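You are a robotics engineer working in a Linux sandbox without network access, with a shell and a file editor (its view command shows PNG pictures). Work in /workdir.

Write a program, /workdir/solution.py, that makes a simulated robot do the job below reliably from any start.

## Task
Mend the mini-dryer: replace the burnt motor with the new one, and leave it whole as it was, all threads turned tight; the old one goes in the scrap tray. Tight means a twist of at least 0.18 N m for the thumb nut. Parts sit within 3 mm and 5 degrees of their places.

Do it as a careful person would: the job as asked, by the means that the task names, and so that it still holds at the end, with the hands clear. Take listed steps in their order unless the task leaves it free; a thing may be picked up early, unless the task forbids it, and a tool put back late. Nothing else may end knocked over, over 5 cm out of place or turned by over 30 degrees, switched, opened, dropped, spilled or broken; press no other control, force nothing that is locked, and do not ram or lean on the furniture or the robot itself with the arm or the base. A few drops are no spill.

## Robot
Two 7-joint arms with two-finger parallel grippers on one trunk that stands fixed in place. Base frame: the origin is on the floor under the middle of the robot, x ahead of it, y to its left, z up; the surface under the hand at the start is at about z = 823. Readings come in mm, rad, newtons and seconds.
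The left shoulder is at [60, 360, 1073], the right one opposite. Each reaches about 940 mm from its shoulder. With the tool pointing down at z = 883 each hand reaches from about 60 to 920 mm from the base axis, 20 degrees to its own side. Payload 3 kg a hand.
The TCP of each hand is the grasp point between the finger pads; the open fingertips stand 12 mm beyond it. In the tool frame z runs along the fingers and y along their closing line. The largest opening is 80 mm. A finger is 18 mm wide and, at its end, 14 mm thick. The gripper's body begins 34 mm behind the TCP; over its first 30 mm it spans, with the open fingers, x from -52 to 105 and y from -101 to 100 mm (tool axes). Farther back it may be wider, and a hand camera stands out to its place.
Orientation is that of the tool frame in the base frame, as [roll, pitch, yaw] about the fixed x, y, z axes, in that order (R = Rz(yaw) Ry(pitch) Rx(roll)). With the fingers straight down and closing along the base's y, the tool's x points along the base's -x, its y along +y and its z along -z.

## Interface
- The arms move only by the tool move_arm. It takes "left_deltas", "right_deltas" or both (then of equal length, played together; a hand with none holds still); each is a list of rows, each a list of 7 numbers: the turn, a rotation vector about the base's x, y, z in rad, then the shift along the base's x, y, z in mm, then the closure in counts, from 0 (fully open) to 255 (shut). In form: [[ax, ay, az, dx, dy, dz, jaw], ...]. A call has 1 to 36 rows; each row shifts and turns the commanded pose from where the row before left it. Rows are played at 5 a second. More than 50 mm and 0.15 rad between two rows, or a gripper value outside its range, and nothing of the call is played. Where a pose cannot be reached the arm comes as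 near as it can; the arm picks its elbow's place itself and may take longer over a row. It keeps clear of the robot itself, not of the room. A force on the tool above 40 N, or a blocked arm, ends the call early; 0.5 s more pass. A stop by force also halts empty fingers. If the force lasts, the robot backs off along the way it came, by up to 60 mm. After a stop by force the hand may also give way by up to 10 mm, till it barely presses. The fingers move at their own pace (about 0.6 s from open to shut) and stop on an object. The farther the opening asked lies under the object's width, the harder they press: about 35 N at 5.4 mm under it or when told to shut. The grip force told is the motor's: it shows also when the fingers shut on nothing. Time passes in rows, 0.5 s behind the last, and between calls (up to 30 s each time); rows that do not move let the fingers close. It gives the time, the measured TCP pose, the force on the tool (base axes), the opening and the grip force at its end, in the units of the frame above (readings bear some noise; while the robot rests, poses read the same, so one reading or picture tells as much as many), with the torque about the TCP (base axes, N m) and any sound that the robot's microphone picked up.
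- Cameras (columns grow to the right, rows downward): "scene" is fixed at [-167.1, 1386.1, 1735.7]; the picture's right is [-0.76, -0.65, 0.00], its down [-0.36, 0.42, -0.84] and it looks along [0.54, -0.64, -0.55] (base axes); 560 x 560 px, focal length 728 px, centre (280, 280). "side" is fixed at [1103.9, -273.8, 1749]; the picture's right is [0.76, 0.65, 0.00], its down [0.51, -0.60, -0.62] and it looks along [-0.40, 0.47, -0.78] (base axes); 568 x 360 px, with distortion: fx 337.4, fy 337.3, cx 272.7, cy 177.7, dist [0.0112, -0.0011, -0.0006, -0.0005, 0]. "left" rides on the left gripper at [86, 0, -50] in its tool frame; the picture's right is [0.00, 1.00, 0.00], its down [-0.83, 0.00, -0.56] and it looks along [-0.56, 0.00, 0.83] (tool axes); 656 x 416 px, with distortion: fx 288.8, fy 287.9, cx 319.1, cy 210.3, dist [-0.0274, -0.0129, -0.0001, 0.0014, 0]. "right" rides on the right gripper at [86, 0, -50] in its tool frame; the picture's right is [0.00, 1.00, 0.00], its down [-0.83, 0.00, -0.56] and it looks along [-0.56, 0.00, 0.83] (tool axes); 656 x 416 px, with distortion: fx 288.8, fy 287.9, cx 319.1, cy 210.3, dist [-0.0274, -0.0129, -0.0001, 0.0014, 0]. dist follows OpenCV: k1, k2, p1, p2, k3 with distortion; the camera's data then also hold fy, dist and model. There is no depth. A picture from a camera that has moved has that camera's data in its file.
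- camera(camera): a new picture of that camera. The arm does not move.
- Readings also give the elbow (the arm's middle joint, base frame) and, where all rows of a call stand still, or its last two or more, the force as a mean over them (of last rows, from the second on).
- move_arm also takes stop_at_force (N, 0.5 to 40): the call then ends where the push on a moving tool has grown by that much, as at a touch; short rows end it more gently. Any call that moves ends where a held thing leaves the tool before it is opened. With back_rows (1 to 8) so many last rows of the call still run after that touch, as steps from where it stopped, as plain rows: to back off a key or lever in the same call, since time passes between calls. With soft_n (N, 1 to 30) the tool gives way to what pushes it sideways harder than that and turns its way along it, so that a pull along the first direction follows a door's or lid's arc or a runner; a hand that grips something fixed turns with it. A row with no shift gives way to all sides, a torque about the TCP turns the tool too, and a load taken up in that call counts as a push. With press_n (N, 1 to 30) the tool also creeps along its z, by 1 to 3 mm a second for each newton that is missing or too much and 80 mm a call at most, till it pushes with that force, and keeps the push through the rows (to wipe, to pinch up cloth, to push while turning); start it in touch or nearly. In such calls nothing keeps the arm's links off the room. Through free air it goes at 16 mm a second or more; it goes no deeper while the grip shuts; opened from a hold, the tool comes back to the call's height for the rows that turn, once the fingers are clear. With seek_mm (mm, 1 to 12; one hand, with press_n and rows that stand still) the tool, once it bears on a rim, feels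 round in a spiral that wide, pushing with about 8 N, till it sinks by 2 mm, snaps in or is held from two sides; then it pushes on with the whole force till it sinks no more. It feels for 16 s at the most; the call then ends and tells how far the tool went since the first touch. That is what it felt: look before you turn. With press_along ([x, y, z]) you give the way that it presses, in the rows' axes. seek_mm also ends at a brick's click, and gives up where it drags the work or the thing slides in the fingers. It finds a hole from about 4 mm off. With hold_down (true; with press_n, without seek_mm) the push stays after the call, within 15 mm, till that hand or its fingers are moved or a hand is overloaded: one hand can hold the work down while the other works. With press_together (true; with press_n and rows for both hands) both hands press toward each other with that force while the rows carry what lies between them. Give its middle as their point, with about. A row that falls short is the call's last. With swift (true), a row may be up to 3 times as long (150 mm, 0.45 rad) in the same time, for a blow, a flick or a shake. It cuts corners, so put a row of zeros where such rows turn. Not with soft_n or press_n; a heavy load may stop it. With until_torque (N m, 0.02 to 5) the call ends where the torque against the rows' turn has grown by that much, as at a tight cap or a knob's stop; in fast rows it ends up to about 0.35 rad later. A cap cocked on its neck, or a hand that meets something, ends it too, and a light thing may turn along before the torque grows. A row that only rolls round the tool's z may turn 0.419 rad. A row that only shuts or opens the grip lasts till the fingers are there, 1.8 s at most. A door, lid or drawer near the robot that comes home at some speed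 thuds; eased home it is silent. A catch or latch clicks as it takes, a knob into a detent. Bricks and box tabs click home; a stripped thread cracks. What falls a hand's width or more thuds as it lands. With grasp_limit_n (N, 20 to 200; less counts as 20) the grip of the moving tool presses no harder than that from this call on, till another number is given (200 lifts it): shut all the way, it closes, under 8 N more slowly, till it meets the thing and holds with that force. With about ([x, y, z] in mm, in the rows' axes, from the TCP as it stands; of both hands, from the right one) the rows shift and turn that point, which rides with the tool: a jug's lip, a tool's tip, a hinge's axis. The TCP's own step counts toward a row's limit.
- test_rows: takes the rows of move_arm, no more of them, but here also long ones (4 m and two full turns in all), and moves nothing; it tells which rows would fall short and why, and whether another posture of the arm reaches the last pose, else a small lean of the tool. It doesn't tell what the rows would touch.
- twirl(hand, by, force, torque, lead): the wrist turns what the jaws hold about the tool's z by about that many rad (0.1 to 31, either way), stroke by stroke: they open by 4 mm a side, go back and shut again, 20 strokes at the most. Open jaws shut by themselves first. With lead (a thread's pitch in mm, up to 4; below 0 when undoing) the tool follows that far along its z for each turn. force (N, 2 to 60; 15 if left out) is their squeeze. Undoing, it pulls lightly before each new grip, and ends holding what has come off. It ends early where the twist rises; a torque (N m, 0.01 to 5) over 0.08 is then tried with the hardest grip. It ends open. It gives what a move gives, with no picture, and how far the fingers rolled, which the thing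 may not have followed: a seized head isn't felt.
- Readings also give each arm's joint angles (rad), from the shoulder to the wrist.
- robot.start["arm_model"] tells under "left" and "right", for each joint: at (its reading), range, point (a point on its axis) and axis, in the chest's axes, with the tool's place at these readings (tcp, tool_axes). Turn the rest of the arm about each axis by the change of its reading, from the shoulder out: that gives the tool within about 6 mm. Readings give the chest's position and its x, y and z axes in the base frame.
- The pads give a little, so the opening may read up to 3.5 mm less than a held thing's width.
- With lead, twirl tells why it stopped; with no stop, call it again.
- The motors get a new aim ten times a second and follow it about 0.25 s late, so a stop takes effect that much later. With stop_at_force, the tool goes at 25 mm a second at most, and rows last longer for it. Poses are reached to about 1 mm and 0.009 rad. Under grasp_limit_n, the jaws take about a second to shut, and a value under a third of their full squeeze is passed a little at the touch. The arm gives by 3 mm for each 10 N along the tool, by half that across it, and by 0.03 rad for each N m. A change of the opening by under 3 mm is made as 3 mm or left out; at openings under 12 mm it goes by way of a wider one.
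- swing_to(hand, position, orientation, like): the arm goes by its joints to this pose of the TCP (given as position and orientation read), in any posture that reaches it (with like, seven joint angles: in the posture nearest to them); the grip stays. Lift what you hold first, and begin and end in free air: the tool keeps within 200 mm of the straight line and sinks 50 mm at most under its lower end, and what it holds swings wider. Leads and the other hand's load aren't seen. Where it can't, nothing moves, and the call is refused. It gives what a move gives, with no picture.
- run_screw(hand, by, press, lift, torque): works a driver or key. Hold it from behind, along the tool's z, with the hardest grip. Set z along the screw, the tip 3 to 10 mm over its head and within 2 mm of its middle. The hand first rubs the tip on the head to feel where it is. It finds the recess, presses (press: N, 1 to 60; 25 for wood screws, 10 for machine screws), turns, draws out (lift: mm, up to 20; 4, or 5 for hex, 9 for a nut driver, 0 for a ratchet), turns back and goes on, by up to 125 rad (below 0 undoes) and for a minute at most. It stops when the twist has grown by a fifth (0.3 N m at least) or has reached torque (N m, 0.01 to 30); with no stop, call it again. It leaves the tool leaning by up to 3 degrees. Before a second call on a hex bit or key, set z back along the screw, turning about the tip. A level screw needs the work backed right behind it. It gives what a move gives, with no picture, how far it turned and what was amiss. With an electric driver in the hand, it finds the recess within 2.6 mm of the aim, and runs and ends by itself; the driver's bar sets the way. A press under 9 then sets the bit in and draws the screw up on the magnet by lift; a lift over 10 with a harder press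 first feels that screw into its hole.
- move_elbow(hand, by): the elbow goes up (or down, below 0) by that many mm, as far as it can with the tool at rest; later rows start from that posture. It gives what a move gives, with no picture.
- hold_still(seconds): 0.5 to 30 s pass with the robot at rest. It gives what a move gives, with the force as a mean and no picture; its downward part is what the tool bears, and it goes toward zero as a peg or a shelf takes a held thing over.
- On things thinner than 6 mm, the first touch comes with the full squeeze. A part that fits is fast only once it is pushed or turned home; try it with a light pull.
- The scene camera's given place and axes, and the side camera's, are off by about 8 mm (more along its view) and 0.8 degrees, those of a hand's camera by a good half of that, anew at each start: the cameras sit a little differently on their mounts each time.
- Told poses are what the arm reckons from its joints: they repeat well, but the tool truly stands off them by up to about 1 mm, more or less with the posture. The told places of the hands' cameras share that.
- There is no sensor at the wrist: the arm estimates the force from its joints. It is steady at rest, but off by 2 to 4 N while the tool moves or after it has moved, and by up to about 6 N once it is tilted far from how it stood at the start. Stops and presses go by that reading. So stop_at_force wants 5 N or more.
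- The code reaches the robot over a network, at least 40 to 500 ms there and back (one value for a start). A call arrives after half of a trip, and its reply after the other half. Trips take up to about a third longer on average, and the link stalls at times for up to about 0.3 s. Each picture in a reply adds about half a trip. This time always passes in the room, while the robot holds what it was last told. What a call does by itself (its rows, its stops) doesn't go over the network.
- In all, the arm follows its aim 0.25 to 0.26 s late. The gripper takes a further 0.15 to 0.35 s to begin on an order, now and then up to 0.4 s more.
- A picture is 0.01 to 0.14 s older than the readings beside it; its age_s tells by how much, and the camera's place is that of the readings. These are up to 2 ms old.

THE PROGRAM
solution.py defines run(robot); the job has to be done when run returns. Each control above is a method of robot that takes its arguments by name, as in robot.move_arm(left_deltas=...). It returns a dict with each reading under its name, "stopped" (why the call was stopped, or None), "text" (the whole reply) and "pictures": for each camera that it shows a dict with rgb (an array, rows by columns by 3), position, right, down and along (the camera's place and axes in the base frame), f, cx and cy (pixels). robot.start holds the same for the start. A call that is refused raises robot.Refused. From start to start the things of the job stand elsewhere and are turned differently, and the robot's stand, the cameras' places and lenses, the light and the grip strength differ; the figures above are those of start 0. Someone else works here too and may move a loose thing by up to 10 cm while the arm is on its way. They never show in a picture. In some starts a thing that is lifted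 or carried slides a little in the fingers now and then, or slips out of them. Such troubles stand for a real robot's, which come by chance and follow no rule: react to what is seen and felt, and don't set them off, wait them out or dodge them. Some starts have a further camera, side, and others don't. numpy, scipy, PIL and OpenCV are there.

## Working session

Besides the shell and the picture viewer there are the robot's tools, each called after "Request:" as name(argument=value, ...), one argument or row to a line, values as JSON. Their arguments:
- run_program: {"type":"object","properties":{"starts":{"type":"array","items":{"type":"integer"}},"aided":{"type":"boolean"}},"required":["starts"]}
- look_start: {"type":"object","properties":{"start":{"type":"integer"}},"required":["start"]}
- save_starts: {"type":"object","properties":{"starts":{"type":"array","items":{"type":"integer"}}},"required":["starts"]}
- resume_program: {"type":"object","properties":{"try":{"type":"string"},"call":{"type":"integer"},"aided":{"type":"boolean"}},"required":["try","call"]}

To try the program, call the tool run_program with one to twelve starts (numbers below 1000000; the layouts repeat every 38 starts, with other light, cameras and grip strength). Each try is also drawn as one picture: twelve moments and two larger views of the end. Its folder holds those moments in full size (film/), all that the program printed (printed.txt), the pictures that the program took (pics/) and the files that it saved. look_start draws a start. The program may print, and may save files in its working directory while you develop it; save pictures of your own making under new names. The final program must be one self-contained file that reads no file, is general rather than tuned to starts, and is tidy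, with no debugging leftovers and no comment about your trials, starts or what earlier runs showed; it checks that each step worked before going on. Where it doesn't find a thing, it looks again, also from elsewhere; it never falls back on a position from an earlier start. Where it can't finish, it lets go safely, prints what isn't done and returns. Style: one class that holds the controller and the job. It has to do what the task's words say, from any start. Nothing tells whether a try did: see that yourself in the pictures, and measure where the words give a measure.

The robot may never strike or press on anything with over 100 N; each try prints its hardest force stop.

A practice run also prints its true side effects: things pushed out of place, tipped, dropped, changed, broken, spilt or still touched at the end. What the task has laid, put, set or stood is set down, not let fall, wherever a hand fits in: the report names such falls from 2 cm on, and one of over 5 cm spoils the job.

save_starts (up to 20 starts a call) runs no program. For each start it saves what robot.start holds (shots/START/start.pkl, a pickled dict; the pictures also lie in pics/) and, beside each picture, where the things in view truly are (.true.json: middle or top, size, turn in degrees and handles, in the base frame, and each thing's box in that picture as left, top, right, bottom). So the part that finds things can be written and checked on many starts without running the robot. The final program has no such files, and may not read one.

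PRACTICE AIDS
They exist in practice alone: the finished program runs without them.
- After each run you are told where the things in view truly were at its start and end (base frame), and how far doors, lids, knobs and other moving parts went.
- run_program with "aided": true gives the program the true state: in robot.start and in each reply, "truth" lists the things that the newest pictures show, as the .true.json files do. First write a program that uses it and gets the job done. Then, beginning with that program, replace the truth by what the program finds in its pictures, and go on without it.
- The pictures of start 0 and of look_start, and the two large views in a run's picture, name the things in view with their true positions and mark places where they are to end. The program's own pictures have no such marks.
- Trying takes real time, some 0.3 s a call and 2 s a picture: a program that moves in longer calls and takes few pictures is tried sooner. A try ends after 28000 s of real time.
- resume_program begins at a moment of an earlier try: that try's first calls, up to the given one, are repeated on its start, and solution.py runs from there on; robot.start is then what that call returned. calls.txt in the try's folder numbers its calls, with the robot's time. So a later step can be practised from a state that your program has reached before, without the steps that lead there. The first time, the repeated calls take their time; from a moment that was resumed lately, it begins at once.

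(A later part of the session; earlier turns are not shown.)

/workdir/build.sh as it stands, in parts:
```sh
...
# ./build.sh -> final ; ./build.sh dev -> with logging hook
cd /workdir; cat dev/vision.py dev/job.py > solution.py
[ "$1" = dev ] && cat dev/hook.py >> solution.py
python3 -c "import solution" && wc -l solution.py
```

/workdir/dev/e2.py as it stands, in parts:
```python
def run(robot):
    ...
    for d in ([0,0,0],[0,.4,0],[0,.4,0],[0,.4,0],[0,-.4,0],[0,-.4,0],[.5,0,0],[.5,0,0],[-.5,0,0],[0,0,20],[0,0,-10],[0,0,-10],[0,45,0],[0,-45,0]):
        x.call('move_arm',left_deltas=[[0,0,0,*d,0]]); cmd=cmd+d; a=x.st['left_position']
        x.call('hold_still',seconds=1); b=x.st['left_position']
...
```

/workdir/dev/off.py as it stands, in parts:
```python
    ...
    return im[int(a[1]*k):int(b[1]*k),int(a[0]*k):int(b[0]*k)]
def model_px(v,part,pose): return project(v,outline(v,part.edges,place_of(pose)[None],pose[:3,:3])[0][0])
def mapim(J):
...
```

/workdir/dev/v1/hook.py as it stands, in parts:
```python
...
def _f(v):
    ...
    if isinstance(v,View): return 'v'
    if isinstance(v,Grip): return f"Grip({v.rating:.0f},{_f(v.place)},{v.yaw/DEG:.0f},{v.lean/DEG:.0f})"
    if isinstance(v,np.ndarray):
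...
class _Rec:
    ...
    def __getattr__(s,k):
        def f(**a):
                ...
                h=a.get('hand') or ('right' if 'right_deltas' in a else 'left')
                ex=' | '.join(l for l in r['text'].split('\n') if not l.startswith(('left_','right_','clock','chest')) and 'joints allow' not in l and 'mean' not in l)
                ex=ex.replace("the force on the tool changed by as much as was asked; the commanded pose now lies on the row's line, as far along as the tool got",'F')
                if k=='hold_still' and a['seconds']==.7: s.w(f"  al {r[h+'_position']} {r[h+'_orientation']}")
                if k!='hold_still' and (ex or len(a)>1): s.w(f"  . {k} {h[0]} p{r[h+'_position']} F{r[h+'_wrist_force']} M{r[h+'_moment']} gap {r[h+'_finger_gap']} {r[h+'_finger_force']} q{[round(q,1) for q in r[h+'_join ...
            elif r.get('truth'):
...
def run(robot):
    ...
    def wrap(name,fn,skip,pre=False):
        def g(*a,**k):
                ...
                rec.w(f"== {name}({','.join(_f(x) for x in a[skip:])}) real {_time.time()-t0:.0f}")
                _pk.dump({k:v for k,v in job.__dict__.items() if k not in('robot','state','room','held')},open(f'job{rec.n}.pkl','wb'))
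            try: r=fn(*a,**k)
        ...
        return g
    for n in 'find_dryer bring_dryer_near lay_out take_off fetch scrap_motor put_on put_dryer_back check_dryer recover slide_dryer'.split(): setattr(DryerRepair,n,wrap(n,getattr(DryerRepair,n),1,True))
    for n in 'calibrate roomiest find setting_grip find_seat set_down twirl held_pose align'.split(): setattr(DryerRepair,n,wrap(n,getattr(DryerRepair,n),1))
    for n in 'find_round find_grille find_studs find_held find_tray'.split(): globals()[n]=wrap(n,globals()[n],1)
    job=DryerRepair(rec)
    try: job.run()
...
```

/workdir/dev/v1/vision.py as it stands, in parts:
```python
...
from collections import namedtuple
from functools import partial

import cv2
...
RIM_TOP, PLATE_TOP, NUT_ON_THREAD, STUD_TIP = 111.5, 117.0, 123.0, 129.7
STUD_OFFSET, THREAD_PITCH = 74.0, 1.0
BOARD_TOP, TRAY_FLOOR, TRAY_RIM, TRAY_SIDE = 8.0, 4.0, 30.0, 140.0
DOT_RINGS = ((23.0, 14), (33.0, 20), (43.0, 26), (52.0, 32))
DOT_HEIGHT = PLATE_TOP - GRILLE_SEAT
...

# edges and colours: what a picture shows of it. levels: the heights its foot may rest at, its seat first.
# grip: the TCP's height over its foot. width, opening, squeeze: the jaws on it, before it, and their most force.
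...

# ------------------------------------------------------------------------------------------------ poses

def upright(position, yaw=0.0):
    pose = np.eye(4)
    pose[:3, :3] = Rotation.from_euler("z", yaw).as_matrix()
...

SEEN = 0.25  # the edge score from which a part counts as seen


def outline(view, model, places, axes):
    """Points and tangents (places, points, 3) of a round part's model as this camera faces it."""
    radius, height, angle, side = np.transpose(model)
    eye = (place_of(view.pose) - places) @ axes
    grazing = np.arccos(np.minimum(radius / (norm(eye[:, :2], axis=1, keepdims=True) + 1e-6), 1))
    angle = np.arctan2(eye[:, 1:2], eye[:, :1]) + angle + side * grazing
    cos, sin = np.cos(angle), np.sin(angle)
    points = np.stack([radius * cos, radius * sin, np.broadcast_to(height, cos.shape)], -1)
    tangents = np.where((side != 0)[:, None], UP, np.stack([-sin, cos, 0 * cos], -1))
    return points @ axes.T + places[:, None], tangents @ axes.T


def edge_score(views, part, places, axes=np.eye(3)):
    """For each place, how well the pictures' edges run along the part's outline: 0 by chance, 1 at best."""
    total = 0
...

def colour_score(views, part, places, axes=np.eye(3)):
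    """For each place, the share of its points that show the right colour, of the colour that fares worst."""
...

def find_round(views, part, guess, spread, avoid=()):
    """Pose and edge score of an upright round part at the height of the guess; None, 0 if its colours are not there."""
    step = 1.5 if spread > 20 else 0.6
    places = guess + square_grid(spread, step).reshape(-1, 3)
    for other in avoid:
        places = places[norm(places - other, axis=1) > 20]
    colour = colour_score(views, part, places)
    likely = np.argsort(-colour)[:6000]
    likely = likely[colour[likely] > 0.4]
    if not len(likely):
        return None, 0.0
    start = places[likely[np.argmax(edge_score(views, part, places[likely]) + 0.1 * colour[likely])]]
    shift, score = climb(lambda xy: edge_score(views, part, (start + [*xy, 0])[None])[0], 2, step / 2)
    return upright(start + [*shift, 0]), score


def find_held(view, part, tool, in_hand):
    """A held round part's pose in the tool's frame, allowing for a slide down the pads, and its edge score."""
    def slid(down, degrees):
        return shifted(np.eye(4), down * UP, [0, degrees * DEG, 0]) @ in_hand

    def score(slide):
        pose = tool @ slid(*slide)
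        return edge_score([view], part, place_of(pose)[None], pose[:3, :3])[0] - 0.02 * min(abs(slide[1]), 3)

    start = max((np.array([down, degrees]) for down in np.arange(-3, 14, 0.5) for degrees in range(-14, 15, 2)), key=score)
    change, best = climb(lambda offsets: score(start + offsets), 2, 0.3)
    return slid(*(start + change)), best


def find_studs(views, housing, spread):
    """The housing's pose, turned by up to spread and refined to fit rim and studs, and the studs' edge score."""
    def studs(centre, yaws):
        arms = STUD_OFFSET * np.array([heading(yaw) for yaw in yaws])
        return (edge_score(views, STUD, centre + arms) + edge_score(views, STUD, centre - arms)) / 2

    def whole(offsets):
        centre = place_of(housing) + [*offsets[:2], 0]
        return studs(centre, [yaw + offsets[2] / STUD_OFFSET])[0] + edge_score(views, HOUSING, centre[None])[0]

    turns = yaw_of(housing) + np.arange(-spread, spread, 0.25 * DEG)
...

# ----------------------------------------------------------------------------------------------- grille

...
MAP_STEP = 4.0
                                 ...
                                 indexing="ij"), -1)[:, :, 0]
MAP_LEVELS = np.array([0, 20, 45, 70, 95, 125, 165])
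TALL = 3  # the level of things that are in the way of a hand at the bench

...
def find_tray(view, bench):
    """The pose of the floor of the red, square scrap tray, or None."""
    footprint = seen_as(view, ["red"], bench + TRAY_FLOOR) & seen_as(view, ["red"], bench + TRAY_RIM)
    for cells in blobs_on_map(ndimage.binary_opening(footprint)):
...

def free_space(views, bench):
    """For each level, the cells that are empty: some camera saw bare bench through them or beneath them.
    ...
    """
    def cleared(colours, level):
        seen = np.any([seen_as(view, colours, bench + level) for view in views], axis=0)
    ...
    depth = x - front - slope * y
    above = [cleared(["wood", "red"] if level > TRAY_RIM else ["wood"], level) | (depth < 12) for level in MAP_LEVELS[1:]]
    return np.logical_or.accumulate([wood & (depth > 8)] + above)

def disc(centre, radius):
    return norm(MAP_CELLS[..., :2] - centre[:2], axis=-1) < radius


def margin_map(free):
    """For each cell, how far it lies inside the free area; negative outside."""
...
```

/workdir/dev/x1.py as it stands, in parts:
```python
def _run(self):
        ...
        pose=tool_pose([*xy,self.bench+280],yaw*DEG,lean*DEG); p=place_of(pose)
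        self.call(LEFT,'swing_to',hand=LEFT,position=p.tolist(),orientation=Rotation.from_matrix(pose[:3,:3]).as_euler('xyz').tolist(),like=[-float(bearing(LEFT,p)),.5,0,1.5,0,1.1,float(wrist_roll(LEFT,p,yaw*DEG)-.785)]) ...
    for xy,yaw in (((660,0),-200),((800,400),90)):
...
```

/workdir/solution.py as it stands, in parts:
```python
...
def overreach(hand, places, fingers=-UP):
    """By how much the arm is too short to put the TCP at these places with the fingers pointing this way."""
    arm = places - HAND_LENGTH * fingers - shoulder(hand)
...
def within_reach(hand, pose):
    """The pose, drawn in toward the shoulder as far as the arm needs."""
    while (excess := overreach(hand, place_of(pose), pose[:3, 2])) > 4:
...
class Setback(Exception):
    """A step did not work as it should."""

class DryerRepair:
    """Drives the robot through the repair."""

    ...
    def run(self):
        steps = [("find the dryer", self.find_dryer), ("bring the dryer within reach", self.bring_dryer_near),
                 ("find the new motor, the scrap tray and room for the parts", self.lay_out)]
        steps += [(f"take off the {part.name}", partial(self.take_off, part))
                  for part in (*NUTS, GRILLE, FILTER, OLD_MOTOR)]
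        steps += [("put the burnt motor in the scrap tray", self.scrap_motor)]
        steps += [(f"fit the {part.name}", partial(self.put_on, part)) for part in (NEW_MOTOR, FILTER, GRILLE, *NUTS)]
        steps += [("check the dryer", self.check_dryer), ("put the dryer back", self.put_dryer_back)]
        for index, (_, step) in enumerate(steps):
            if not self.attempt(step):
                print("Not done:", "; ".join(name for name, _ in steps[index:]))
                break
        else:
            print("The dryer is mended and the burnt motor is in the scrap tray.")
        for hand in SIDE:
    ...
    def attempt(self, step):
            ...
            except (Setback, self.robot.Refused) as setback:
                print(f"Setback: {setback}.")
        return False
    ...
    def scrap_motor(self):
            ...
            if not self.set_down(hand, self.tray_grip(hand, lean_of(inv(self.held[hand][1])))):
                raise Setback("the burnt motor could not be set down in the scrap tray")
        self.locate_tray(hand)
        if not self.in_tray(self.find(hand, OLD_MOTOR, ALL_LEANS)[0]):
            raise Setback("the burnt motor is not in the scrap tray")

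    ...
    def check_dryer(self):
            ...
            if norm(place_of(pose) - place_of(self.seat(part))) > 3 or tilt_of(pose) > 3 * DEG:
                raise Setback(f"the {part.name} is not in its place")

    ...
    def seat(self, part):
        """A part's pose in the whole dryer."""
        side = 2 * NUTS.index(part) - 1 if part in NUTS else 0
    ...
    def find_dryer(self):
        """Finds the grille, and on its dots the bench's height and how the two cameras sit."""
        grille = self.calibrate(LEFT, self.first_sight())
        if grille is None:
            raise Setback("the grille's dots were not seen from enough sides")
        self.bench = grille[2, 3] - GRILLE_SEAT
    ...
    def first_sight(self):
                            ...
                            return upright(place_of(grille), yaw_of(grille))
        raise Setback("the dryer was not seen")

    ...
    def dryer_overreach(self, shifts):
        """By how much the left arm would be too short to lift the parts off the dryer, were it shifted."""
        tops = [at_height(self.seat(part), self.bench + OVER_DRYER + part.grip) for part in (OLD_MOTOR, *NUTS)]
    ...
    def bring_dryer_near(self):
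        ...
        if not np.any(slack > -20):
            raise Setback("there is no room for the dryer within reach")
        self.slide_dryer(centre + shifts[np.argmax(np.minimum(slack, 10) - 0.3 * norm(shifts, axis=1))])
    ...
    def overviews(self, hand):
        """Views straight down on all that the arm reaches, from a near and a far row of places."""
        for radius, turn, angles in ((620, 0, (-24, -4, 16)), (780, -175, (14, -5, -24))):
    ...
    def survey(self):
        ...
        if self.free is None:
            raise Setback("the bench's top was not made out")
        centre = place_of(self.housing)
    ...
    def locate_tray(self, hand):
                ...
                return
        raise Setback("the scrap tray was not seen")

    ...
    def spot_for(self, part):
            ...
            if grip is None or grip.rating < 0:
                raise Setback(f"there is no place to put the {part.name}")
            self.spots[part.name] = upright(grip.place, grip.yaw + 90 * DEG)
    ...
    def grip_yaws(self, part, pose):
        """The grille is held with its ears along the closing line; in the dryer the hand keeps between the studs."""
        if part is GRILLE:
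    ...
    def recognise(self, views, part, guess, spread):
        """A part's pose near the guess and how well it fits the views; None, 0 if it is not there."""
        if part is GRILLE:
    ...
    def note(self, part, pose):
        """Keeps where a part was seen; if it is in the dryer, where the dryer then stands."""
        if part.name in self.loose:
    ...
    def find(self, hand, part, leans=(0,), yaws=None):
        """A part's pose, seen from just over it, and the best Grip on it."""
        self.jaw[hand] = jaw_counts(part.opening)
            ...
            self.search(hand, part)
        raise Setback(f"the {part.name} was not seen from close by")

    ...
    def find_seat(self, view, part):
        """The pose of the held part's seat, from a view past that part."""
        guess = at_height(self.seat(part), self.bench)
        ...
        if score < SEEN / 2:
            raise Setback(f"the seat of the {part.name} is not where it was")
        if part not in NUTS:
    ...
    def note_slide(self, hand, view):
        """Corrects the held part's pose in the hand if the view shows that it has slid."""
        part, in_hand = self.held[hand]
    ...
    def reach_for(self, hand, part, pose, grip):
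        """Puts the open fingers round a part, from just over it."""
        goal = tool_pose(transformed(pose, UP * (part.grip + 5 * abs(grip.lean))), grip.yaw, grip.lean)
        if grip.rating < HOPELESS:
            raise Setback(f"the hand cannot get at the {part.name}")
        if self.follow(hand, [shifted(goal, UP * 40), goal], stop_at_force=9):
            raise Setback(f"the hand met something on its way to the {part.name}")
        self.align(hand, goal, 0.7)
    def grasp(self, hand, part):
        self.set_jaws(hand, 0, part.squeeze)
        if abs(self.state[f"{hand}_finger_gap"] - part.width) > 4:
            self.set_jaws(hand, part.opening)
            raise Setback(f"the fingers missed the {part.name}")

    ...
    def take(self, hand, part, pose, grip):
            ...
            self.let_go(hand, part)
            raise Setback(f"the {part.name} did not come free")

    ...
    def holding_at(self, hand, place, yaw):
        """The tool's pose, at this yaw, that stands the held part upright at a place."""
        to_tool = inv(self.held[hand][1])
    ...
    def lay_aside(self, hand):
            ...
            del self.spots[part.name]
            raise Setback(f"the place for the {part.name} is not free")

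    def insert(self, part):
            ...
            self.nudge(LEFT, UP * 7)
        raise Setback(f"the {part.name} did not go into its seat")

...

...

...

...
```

```bash
cd /workdir && python3 - <<'E'
exec(open('/workdir/dev/ed.py').read())
print(open('/workdir/dev/ed.py').read())
edit('dev/vision.py',
('STUD_OFFSET, THREAD_PITCH = 74.0, 1.0\n','STUD_OFFSET, THREAD_PITCH = 74.0, 1.0\nNOZZLE = np.array([[reach * np.cos(16 * DEG), reach * np.sin(16 * DEG), 25] for reach in range(70, 141, 10)])\n'),
('# edges and colours: what','\n\n\n# ------------------------------------------------------------------------------------------------ poses','''# edges and colours: what a picture shows of it. solid: upright drums (x, y, radius, top); later ones cut into
# earlier ones. levels: the heights its foot may stand at, its seat first. grip: the TCP's height over its foot.
# width, opening, squeeze: the jaws on it, before it, and their most force.
Part = namedtuple("Part", "name edges colours solid levels grip width opening squeeze",
                  defaults=((), (0,), 0, 0, 0, 200))
NUT_EDGES = arc(12.3, 19.1, 36) + arc(13.6, 3.8, 24, 2.4) + flanks(13.6, 6, 16, 5)
MOTOR_EDGES = (arc(13, 70, 24) + arc(11.2, 72, 12) + arc(26.3, 47.7, 28, 4.6) + arc(24.3, 50, 10, 3)
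               + arc(13, 50, 8, 2.4) + arc(25.6, 0, 12, 2) + flanks(13, 54, 66, 3) + flanks(26.3, 8, 42, 5))
NUTS = [Part(name, NUT_EDGES, {"yellow": arc(8, 19, 8) + arc(13.5, 9, 8, 2)}, [(0, 0, 14, 19)],
             (PLATE_TOP, NUT_ON_THREAD, 0), grip=15, width=27, opening=46)
        for name in ("first thumb nut", "second thumb nut")]
GRILLE = Part("intake grille", None, None,
              [(0, 0, 59, 12), (STUD_OFFSET, 0, 12, 12), (-STUD_OFFSET, 0, 12, 12), (0, 0, 15, 37)],
              (GRILLE_SEAT, 0), grip=28, width=30, opening=50)
FILTER = Part("air filter", arc(29, 22, 48) + arc(13.9, 22, 28) + arc(29, 0, 12, 2),
              {"amber": arc(18, 22, 10) + arc(25, 22, 14)}, [(0, 0, 29, 22)], (FILTER_SEAT, BOSS_TOP, 0),
              grip=17, width=58, opening=68, squeeze=20)
OLD_MOTOR = Part("burnt motor", MOTOR_EDGES, {"grey": arc(6, 72, 6), "dark": arc(19.5, 50, 16, 4)},
                 [(0, 0, 27, 50), (0, 0, 13, 72)], (MOTOR_SEAT, MOTOR_COLLAR, TRAY_FLOOR, 0),
                 grip=65, width=26, opening=48)
NEW_MOTOR = OLD_MOTOR._replace(name="new motor", colours={"grey": arc(6, 72, 6), "copper": arc(19.5, 50, 16, 4)},
                               levels=(MOTOR_SEAT, MOTOR_COLLAR, BOARD_TOP, 0))
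PARTS = (*NUTS, GRILLE, FILTER, OLD_MOTOR, NEW_MOTOR)
HOUSING = Part("dryer", arc(59, RIM_TOP, 72) + arc(54.7, RIM_TOP, 96), {"purple": arc(57, RIM_TOP, 24, np.pi)},
               [(x, y, 17, 41) for x, y, _ in NOZZLE] + [(0, 0, 65, RIM_TOP), (0, 0, 55, MOTOR_COLLAR)]
               + [(side * STUD_OFFSET, 0, *drum) for side in (-1, 1) for drum in ((13, RIM_TOP), (4, STUD_TIP))],
               grip=125, opening=50)
STUD = Part("stud", arc(2, STUD_TIP, 16) + arc(3, STUD_TIP - 1.5, 16) + flanks(3, 118, 127, 8), {})


def radius_of(part):
    return max(radius for _, _, radius, _ in part.solid)


def height_of(part):
    return max(top for _, _, _, top in part.solid)'''),
('def outline(view','def edge_score','''def outline(view, model, places, axes):
    """Points and tangents (places, points, 3) of a round part's model as this camera faces it."""
    radius, height, angle, side = np.transpose(model)[..., None]
    axes = np.broadcast_to(axes, places.shape)[:, None]
    aside = np.cross(axes, place_of(view.pose) - places[:, None])
    distance = norm(aside, axis=-1, keepdims=True) + 1e-6
    aside, toward = aside / distance, np.cross(aside / distance, axes)
    angle = angle + side * np.arccos(np.minimum(radius / distance, 1))
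    cos, sin = np.cos(angle), np.sin(angle)
    points = places[:, None] + height * axes + radius * (cos * toward + sin * aside)
    return points, np.where(side != 0, axes, cos * aside - sin * toward)


'''),
('def edge_score(views, part, places, axes=np.eye(3)):','def edge_score(views, part, places, axes=UP):'),
('def colour_score(views, part, places, axes=np.eye(3)):','def colour_score(views, part, places, axes=UP):'),
('def find_round(','def find_held','''def find_round(views, part, guess, spread, avoid=()):
    """Pose and edge score of a round part that lies like the guess, but aside; None, 0 without its colours."""
    step, axis = 1.5 if spread > 20 else 0.6, guess[:3, 2]
    places = place_of(guess) + square_grid(spread, step).reshape(-1, 3)
    places = places[far_from(places, avoid)]
    colour = colour_score(views, part, places, axis)
    likely = np.argsort(-colour)[:6000]
    likely = likely[colour[likely] > COLOURED]
    if not len(likely):
        return None, 0.0
    start = places[likely[np.argmax(edge_score(views, part, places[likely], axis) + 0.1 * colour[likely])]]
    shift, score = climb(lambda xy: edge_score(views, part, (start + [*xy, 0])[None], axis)[0], 2, step / 2)
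    return shifted(guess, start + [*shift, 0] - place_of(guess)), score


def find_tumbled(views, part, ground, spread, avoid=()):
    """Pose and edge score of a round part that lies any way over the bench round a place; None, 0 without its colours.

    A swarm of guesses (middle, axis) climbs the score at random, and its worse half is dropped again and again.
    """
    def feet(swarm):
        return swarm[:, :3] - swarm[:, 3:] * height_of(part) / 2, swarm[:, 3:]

    def scattered(swarm, reach):
        swarm = swarm + rng.normal(size=swarm.shape) * reach * np.repeat([1, 1.5 / radius_of(part)], 3)
        return np.c_[swarm[:, :3], swarm[:, 3:] / norm(swarm[:, 3:], axis=1, keepdims=True)]

    def merit(swarm):
        return edge_score(views, part, *feet(swarm)) + 0.3 * colour_score(views, part, *feet(swarm))

    rng = np.random.default_rng(0)
    middles = ground + rng.uniform([-spread, -spread, 5], [spread, spread, 140], (150000, 3))
    middles = middles[far_from(middles - UP * height_of(part) / 2, avoid)]
    swarm = scattered(np.c_[middles, 0 * middles], 1)
    swarm = swarm[np.argsort(-np.concatenate([colour_score(views, part, *feet(some))
                                              for some in np.array_split(swarm, 20)]))[:4000]]
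    merits = merit(swarm)
    for stage in range(7):
        for _ in range(round(4 * 1.7 ** stage)):
            trials = scattered(swarm, 5 * 0.7 ** stage * rng.uniform(0.1, 1, (len(swarm), 1)))
            gains = merit(trials)
            swarm, merits = np.where((gains > merits)[:, None], trials, swarm), np.maximum(gains, merits)
        better = np.argsort(-merits)[:len(swarm) // 2]
        swarm, merits = swarm[better], merits[better]
    foot, axis = feet(swarm[:1])
    if colour_score(views, part, foot, axis)[0] < COLOURED or not far_from(foot, avoid)[0]:
        return None, 0.0
    tip = Rotation.align_vectors(axis, [UP])[0].as_rotvec()
    return shifted(upright(foot[0]), 0, tip), edge_score(views, part, foot, axis)[0]


'''),
('SEEN = 0.25  # the edge score from which a part counts as seen\n','''SEEN, COLOURED = 0.25, 0.4  # the edge score and the colour score from which a part counts as seen


def far_from(places, others):
    return np.all(norm(places[:, None] - np.reshape(others, (-1, 3)), axis=-1) > 22, axis=1)
'''),
('place_of(pose)[None], pose[:3, :3])[0] - 0.02','place_of(pose)[None], pose[:3, 2])[0] - 0.02'),
('''# ----------------------------------------------------------------------------------------------- grille''','''def nozzle_first(views, housing):
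    """The housing's pose, turned end for end if the views show its nozzle on the other side."""
    def shown(pose):
        pixels = [project(view, transformed(pose, NOZZLE[3:])) for view in views]
        return np.mean([sample(view.colours["grey"], seen) - sample(view.colours["wood"], seen)
                        for view, seen in zip(views, pixels)])

    return max(housing, shifted(housing, 0, np.pi * UP), key=shown)


# ----------------------------------------------------------------------------------------------- grille'''),
('    footprint = seen_as(view, ["red"], bench + TRAY_FLOOR)','    return None\n\n\ndef free_space','''    for cells in blobs_on_map(ndimage.binary_opening(seen_as(view, ["red"], bench + TRAY_RIM / 2), np.ones((2, 2)))):
        centre, sides, angle = cv2.minAreaRect(cells.astype(np.float32))
        if np.abs(np.array(sides) - TRAY_SIDE - 10).max() < 22 and len(cells) * MAP_STEP ** 2 > TRAY_SIDE ** 2 / 2:
            return upright([*centre, bench + TRAY_FLOOR], angle * DEG)
'''),
('MAP_LEVELS = np.array([0, 20, 45, 70, 95, 125, 165])\nTALL = 3  # the level of things that are in the way of a hand at the bench','MAP_LEVELS = np.array([0.0, 20, 45, 70, 95, 125, 165, 280])'),
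('def free_space(views, bench):','    def cleared','''def map_bench(views, bench):
    """For each cell, how high things may stand on it and how far it lies behind the bench's front edge; or None.

    A level is clear where some camera saw bare bench through it. The edge is taken only from cameras that stood
    behind it, since the bench's front has the colour of its top.
    """
'''),
('    above = [cleared(','\n\n\ndef disc','''    clear = [cleared(["wood", "red"] if level > TRAY_RIM else ["wood"], level) for level in MAP_LEVELS[:-1]]
    return MAP_LEVELS[np.argmax(clear + [np.ones_like(wood)], axis=0)] * (depth > 12), depth'''),
('def margin_map','''def relief_of(part, pose, bench):
    """The map of how high a part at this pose stands over the bench."""
    relief = np.zeros(MAP_CELLS.shape[:2])
    for x, y, radius, top in part.solid:
        relief[disc(transformed(pose, [x, y, 0]), radius)] = round(pose[2, 3] + top - bench)
    return relief


def margin_map'''),
)
E
sed -n '/^def map_bench/,/^def margin_map/p' dev/vision.py | head -50
cat > /tmp/t7.py <<'E'
exec(open('/workdir/dev/off.py').read())
E=[]
for s in(8,30,0,23,35,13,15,10):
  r=f'runs/014_start{s}'; J=jobstate(r); t=[x for x in truth(s) if x['name']=='scrap tray'][0]; c0=np.array(t.get('centre',t.get('top')),float)
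  o=[]
  for c in [int(l.split()[0]) for l in open(f'{r}/calls.txt') if 'camera' in l]:
    j=json.load(open(picpath(r,c)[:-4]+'.json')); 
    v,rgb,T=cview(r,c,J)
    if T[2,3]<J['bench']+330: continue
    px=project(v,c0+np.array([[-85,-85,0],[85,85,0],[85,-85,0],[-85,85,0]])); inside=((px>0)&(px<[656,312])).all()
    p=find_tray(v,J['bench'])
    if p is not None: o.append(f"{norm(p[:2,3]-c0[:2]):.0f}/{wrapped(yaw_of(p)-t['yaw']*DEG,np.pi/2)/DEG:.0f}")
    elif inside: o.append(f'MISS{c}')
  print(s,' '.join(o))
E
python3 /tmp/t7.py
```

```text
def edit(path,*pairs):
    s=open(path).read()
    for p in pairs:
        if len(p)==2:
            assert s.count(p[0])==1,(s.count(p[0]),p[0]); s=s.replace(*p)
        else:
            a=s.index(p[0]); b=s.index(p[1],a+1); s=s[:a]+p[2]+s[b:]
    open(path,'w').write(s)

def map_bench(views, bench):
    """For each cell, how high things may stand on it and how far it lies behind the bench's front edge; or None.

    A level is clear where some camera saw bare bench through it. The edge is taken only from cameras that stood
    behind it, since the bench's front has the colour of its top.
    """
    def cleared(colours, level):
        seen = np.any([seen_as(view, colours, bench + level) for view in views], axis=0)
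        return ndimage.binary_closing(ndimage.binary_opening(seen), iterations=2)

    x, y = MAP_CELLS[..., 0], MAP_CELLS[..., 1]
    wood = cleared(["wood"], 0)
    labels, _ = ndimage.label(ndimage.binary_opening(wood, iterations=3))
    top = (labels > 0) & (np.bincount(labels.ravel())[labels] * MAP_STEP ** 2 > 20000)
    top &= np.any([seen_as(view, ["wood"], bench) & (x < view.pose[0, 3] + 15) for view in views], axis=0)
    columns = top.any(axis=0) & (np.abs(y[0]) < 600)
    if columns.sum() < 50:
        return None
    slope, front = stats.siegelslopes(x[top.argmax(axis=0), 0][columns], y[0, columns])
    depth = x - front - slope * y
    clear = [cleared(["wood", "red"] if level > TRAY_RIM else ["wood"], level) for level in MAP_LEVELS[:-1]]
    return MAP_LEVELS[np.argmax(clear + [np.ones_like(wood)], axis=0)] * (depth > 12), depth


def disc(centre, radius):
    return norm(MAP_CELLS[..., :2] - centre[:2], axis=-1) < radius


def relief_of(part, pose, bench):
    """The map of how high a part at this pose stands over the bench."""
    relief = np.zeros(MAP_CELLS.shape[:2])
    for x, y, radius, top in part.solid:
        relief[disc(transformed(pose, [x, y, 0]), radius)] = round(pose[2, 3] + top - bench)
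    return relief


def margin_map(free):
8 8/-2 MISS68 2/-1 5/-1 6/0 7/0 5/-0 7/-1 5/-1 6/-0 7/0 5/-0 5/-0 7/-1 5/-1 6/-0 6/-1 5/-1 6/-1
30 11/-3 3/0 4/0 7/0 4/0 10/-2 5/0 10/-1 6/-1 7/0 9/0 8/0 7/0 9/-1 7/-0 7/0 9/0 7/-1 8/0
0 3/1 4/1 5/1 4/1 6/1 10/1 7/1 4/1 6/1 8/1 6/1 3/1 6/1 7/1
23 4/-0 4/-0 5/-0 7/-0 4/-0 6/1 9/-0 5/-0 4/-0 3/1 3/2 445/-35 7/-0 4/1 7/1 9/-0 5/-0 4/-0 4/-0 3/0 5/-0 3/-0 4/-0 3/-0 5/-0 3/1
35 5/-0 4/0 5/-0 5/-0 2/0 7/-1 4/-0 6/1 7/-0 2/0
13 6/0 4/0 6/-0 5/0 3/0 6/0 7/-0 9/0 5/0 5/-1 6/1 6/0 5/-0
15 4/1 3/0 3/0 6/0 6/0 9/1 6/0 6/0 6/1 6/0
10 6/0 2/0 5/0 4/1 6/1 5/0 3/1 5/-0 4/1 7/2 6/-0 5/1 6/1
```

```bash
cd /workdir && sed -i 's/place_of(pose)\[None\],pose\[:3,:3\])/place_of(pose)[None],pose[:3,2])/' dev/off.py && cat > /tmp/t8.py <<'E'
exec(open('/workdir/dev/off.py').read())
r='runs/014_start23'; J=jobstate(r); b=J['bench']
V=[cview(r,c,J) for c in(312,315)]; vs=[v[0] for v in V]; ims=[]
for part,g in((NEW_MOTOR,[700,480,b]),(NUTS[0],[750,430,b]),(FILTER,[700,400,b]),(OLD_MOTOR,[700,400,b])):
    t=time.time(); p,s=find_tumbled(vs,part,np.array(g),150)
    if p is None: print(part.name,None); continue
    print(part.name,transformed(p,UP*height_of(part)/2),tilt_of(p)/DEG,p[:3,2],s,colour_score(vs,part,p[None,:3,3],p[:3,2]),time.time()-t)
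    for v,rgb,_ in V: ims.append(cv2.resize(overlay(rgb,model_px(v,part,p),pad=10),(300,300)))
sheet(ims,4)
E
python3 /tmp/t8.py
```

```text
new motor [736.4  581.19 847.29] 89.43211785482698 [-0.73  0.69  0.01] 0.2801256931980079 [0.62] 4.728581190109253
first thumb nut [835.78 391.29 832.4 ] 2.726889414810683 [ 0.01 -0.05  1.  ] 0.509044725916629 [1.] 3.1014575958251953
air filter [682.58 315.94 834.76] 1.0872662201767527 [-0.02 -0.01  1.  ] 0.6414250430512083 [1.] 4.023402690887451
burnt motor [782.87 294.53 821.94] 7.969768018668923 [ 0.13 -0.05  0.99] 0.23541852323817464 [1.] 4.700152397155762
```

View /tmp/a.png

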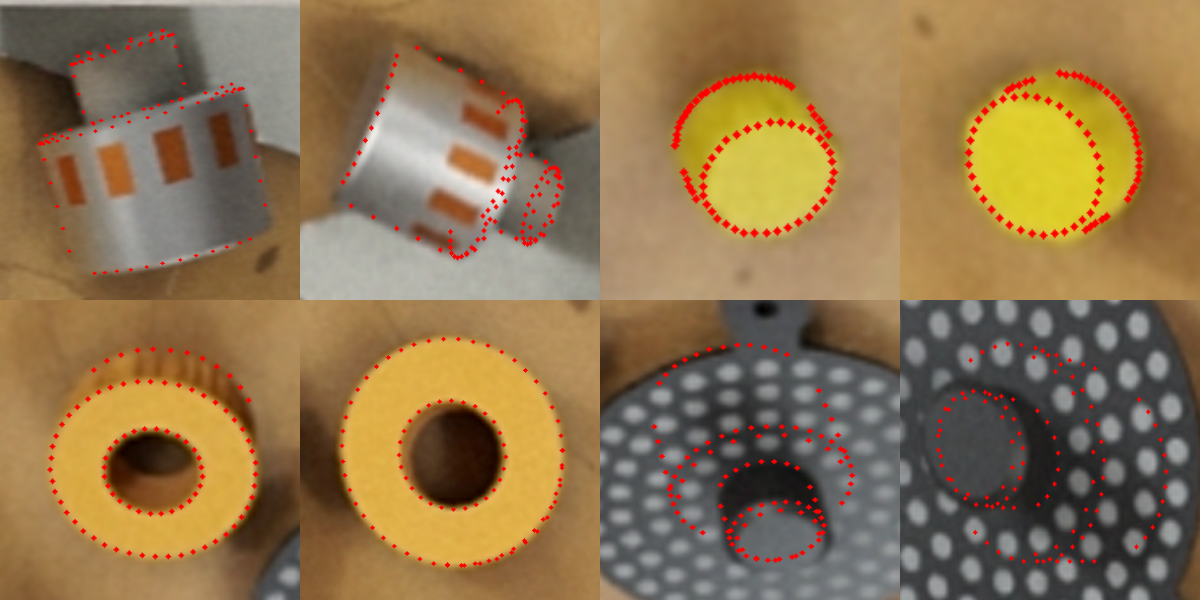

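```bash
cd /workdir && cat > dev/job.py <<'E'


# ------------------------------------------------------------------------------------------------- arms

LEFT, RIGHT = "left", "right"
SIDE, OTHER = {LEFT: 1, RIGHT: -1}, {LEFT: RIGHT, RIGHT: LEFT}
ARM_LENGTH, ARM_RESERVE, WRIST_OFFSET, HAND_LENGTH = 719.0, 14.0, 88.0, 207.0
ROLL_MIDDLE, ROLL_LIMIT = -45 * DEG, 145 * DEG
BENCH_ABOUT = 823.0
SURVEY_HEIGHT, TRAVEL_HEIGHT, OVER_DRYER, LOOK_DISTANCE, HEADROOM = 340.0, 290.0, 148.0, 85.0, 14.0
ALL_YAWS = np.arange(0, 360, 15) * DEG
REACHING_LEANS, ALL_LEANS = np.arange(-32, 17, 8) * DEG, np.arange(-56, 49, 8) * DEG
ASKEW = 7 * DEG
AMPLE, HOPELESS = 8.0, -20.0  # the ratings over which a grip is good enough, and under which it is not tried
TIGHT = 0.18
THREAD_ANGLE = 2 * np.pi * (NUT_ON_THREAD - PLATE_TOP) / THREAD_PITCH
# Sideways offsets at which a part is tried in its seat.
FEELING = [radius * heading(2 * np.pi * i / count) for radius, count in ((0, 2), (0.9, 5), (1.8, 7)) for i in range(count)]
# In the tool's axes: the gripper body's underside, the box on one side of it and the camera on the other.
HAND_OUTLINE = np.array([(x, y, -34) for x in (-21, 21) for y in np.linspace(-101, 101, 11)]
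                        + [(x, y, -110) for x in (-25, 25) for y in (-101, 101)]
                        + [(x, y, z) for x, z in ((-53, -45), (-53, -85), (75, -58), (92, -48), (110, -70))
                           for y in (-20, 20)])

# How a hand gets at a part, and a pose in which a part can be put down. A rating is about the clearance left.
Grip = namedtuple("Grip", "rating hand yaw lean")
Spot = namedtuple("Spot", "rating pose")
# The way a part is held: twist is the tool's yaw less the part's.
Hold = namedtuple("Hold", "hand lean twist", defaults=(LEFT, 0.0, 90 * DEG))


def best(choices):
    return max(choices, key=lambda choice: choice[0])


def shoulder(hand):
    return np.array([60.0, 360.0 * SIDE[hand], 1073.0])


def bearing(hand, places):
    arm = places - shoulder(hand)
    return np.arctan2(arm[..., 1], arm[..., 0])


def overreach(hand, places, fingers=-UP):
    """By how much the arm is too short to put the TCP at these places with the fingers pointing this way."""
    arm = places - HAND_LENGTH * fingers - shoulder(hand)
    return np.hypot(arm @ fingers, norm(np.cross(arm, fingers), axis=-1) - WRIST_OFFSET) - ARM_LENGTH + ARM_RESERVE


def within_reach(hand, pose):
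    """The pose, drawn in toward the shoulder as far as the arm needs."""
    while (excess := overreach(hand, place_of(pose), pose[:3, 2])) > 4:
        pose = shifted(pose, (3 - excess) * heading(bearing(hand, place_of(pose))))
    return pose


def swivel(hand, places, yaw):
    """How far from the middle of its range the last joint stands when the upright tool has this yaw there."""
    return wrapped(yaw - bearing(hand, places) - SIDE[hand] * ROLL_MIDDLE)


def wrist_angles(hand, places, axes):
    """The swivel of a tool with these axes, elbow up, and the sine of the fingers' angle under the forearm."""
    arm = places - HAND_LENGTH * axes[:, 2] - shoulder(hand)
    outward = arm * LEVEL / norm(arm * LEVEL, axis=-1, keepdims=True)
    distance = norm(arm - WRIST_OFFSET * outward, axis=-1, keepdims=True)
    dip = np.arccos(np.minimum(distance / ARM_LENGTH, 1)) - np.arcsin(arm[..., 2:] / distance) + 9 * DEG
    to_elbow = (UP * np.sin(dip) - outward * np.cos(dip)) @ axes
    return (wrapped(np.arctan2(to_elbow[..., 1], to_elbow[..., 0]) - SIDE[hand] * ROLL_MIDDLE),
            -(outward * np.sin(dip) + UP * np.cos(dip)) @ axes[:, 2])


def fingertips(opening):
    return np.array([(x, side * (opening / 2 + y), 12) for x in (-10, 10) for y in (3, 15) for side in (-1, 1)])


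def grasp_point(part, pose, lean=0.0):
    """Where the TCP goes to grip a part at this pose, the fingertips clear of what the part lies on."""
    point = transformed(pose, UP * part.grip)
    point[2] = max(point[2], underside(part, place_of(pose), pose[:3, 2]) + 15) + 5 * abs(lean)
    return point


def jaw_counts(opening):
    return round(255 * (1 - opening / 80))


class Setback(Exception):
    """A step did not work as it should."""


class DryerRepair:
    """Drives the robot through the repair."""

    def __init__(self, robot):
        self.robot, self.state = robot, robot.start
        self.wood = {hand: wood_tone(robot.start["pictures"][hand]["rgb"]) for hand in SIDE}
        self.mount = {hand: np.zeros(6) for hand in SIDE}
        self.jaw = {hand: 0 for hand in SIDE}
        self.bench = BENCH_ABOUT
        self.housing = self.home = self.tray = None
        self.scenery = self.depth = None                # maps of the bench without the dryer and its parts
        self.relief = self.levels = self.room = None    # maps of all that is in the way of the part being handled
        self.loose = {}    # part's name: its pose, while it is not in its place in the dryer
        self.spots = {}    # part's name: the pose in which it is laid aside
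        self.held = {}     # hand: the part in it, and that part's pose in the tool's frame
        self.lost = set()  # names of the parts whose pose is in doubt

    # -------------------------------------------------------------------------------------------- job

    def run(self):
        steps = [("find the dryer", self.find_dryer), ("find the new motor and the scrap tray", self.survey),
                 ("bring the dryer within reach", self.bring_dryer_near), ("find room for the parts", self.lay_out)]
        steps += [(f"take off the {part.name}", partial(self.take_off, part)) for part in (*NUTS, GRILLE, FILTER)]
        steps += [("put the burnt motor in the scrap tray", self.scrap_motor)]
        steps += [(f"fit the {part.name}", partial(self.put_on, part)) for part in (NEW_MOTOR, FILTER, GRILLE, *NUTS)]
        steps += [("check the dryer", self.check_dryer), ("put the dryer back", self.put_dryer_back)]
        for index, (_, step) in enumerate(steps):
            if not self.attempt(step):
                print("Not done:", "; ".join(name for name, _ in steps[index:]))
                self.attempt(self.give_up)
                break
        else:
            print("The dryer is mended and the burnt motor is in the scrap tray.")
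        self.attempt(self.clear_hands)

    def attempt(self, step):
        """Does a step, and after a setback clears the hands and begins it again. Tells whether it worked."""
        for count in range(7):
            try:
                if count:
                    self.clear_hands()
                step()
                return True
            except (Setback, self.robot.Refused) as setback:
                print(f"Setback: {setback}.")
        return False

    def clear_hands(self):
        for hand in SIDE:
            self.retire(hand)

    def retire(self, hand):
        if hand in self.held:
            self.lay_aside(hand)
        self.travel(hand, tool_pose([630, 520 * SIDE[hand], BENCH_ABOUT + SURVEY_HEIGHT + 20], 0))

    def give_up(self):
        """Puts what a hand still holds down where it was taken from."""
        for hand, (part, _) in list(self.held.items()):
            self.set_down(hand, self.loose[part.name], np.inf)

    def take_off(self, part):
        self.pick_up(part)
        self.lay_aside(LEFT)

    def scrap_motor(self):
        self.locate_tray()
        if OLD_MOTOR.name in self.lost:
            self.search(OLD_MOTOR)
        if not self.is_scrapped():
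            self.stand_up(OLD_MOTOR)
            if self.scrapping()[0] < AMPLE:
                self.plan_hand_over()
                self.take_off(OLD_MOTOR)
            _, hold, spot = self.scrapping()
            self.pick_up(OLD_MOTOR, hold)
            if not self.set_down(hold.hand, spot):
                raise Setback("the burnt motor could not be set down in the scrap tray")
            if self.recognise([self.locate_tray()], OLD_MOTOR, self.where(OLD_MOTOR), 15)[0] is None:
                self.search(OLD_MOTOR)
        if not self.is_scrapped():
            raise Setback("the burnt motor is not in the scrap tray")

    def put_on(self, part):
        if part in NUTS or HOUSING.name in self.lost:
            self.locate_dryer()
        self.pick_up(part)
        self.insert(part)
        if part in NUTS:
            self.tighten(part)
        self.let_go(LEFT, part)
        del self.loose[part.name]
        self.lost.discard(part.name)

    def check_dryer(self):
        self.locate_dryer()
        for part in (*NUTS, GRILLE):
            seat = self.seat(part)
            pose, _ = self.find(LEFT, part)
            if norm(place_of(pose) - place_of(seat)) > 3 or tilt_of(pose) > 3 * DEG:
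                raise Setback(f"the {part.name} is not in its place")

    # -------------------------------------------------------------------------------------- the dryer

    def seat(self, part):
        """A part's pose in the whole dryer."""
        side = 1 - 2 * NUTS.index(part) if part in NUTS else 0
        return self.housing @ upright([side * STUD_OFFSET, 0, part.levels[0]])

    def on_dryer(self, pose):
        return norm((place_of(pose) - place_of(self.housing)) * LEVEL) < 85 and pose[2, 3] > self.bench + 30

    def find_dryer(self):
        """Finds the grille, and on its dots the bench's height and how the two cameras sit."""
        grille, views = self.calibrate(LEFT, self.first_sight())
        if grille is None:
            raise Setback("the grille's dots were not seen from enough sides")
        self.bench = grille[2, 3] - GRILLE_SEAT
        self.housing = nozzle_first(views, at_height(grille, self.bench))
        self.calibrate(RIGHT, grille)

    def first_sight(self):
        for overview in self.overviews(LEFT):
            for place in purple_things(overview, self.bench):
                for turn in (-90 * DEG, 90 * DEG):
                    view = self.look_from(LEFT, tool_pose(place + UP * TRAVEL_HEIGHT, bearing(LEFT, place) + turn))
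                    for guess in nut_pairs(view, self.bench):
                        grille = find_grille(view, guess, 15, np.arange(0.88, 1.13, 0.03))
                        if grille is not None:
                            return upright(place_of(grille), yaw_of(grille))
        raise Setback("the dryer was not seen")

    def calibrate(self, hand, grille):
        """Finds how a camera sits. Gives the grille's exact pose (None if too few views show it) and the views."""
        plate = place_of(grille) + UP * DOT_HEIGHT
        ahead = bearing(hand, plate)
        poses = [tool_pose(plate + UP * 100 + side * heading(ahead + 90 * DEG) - 20 * heading(ahead), ahead)
                 for side in (80, -80)]
        poses += [tool_pose(plate + UP * 80, ahead + SIDE[hand] * turn * DEG) for turn in (90, 0, -90, -180)]
        poses += [tool_pose(plate, ahead - SIDE[hand] * 90 * DEG, lean * DEG) @ upright(-90 * UP) for lean in (25, -20)]
        self.mount[hand] = np.zeros(6)
        views = [self.look_from(hand, pose) for pose in poses]
        scales = np.arange(0.91, 1.1, 0.03)
        sightings = [(view, dots) for view in views if (dots := match_dots(view, grille, 21, scales))]
        if len(sightings) < 5:
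            return None, views
        self.mount[hand], grille = fit_mount(sightings, grille)
        return grille, views

    def locate_dryer(self):
        self.find(LEFT, HOUSING if GRILLE.name in self.loose else GRILLE, REACHING_LEANS, ALL_YAWS)
        self.lost.discard(HOUSING.name)

    def dryer_overreach(self, shifts):
        """By how much the left arm would be too short to lift the parts off the dryer, were it shifted."""
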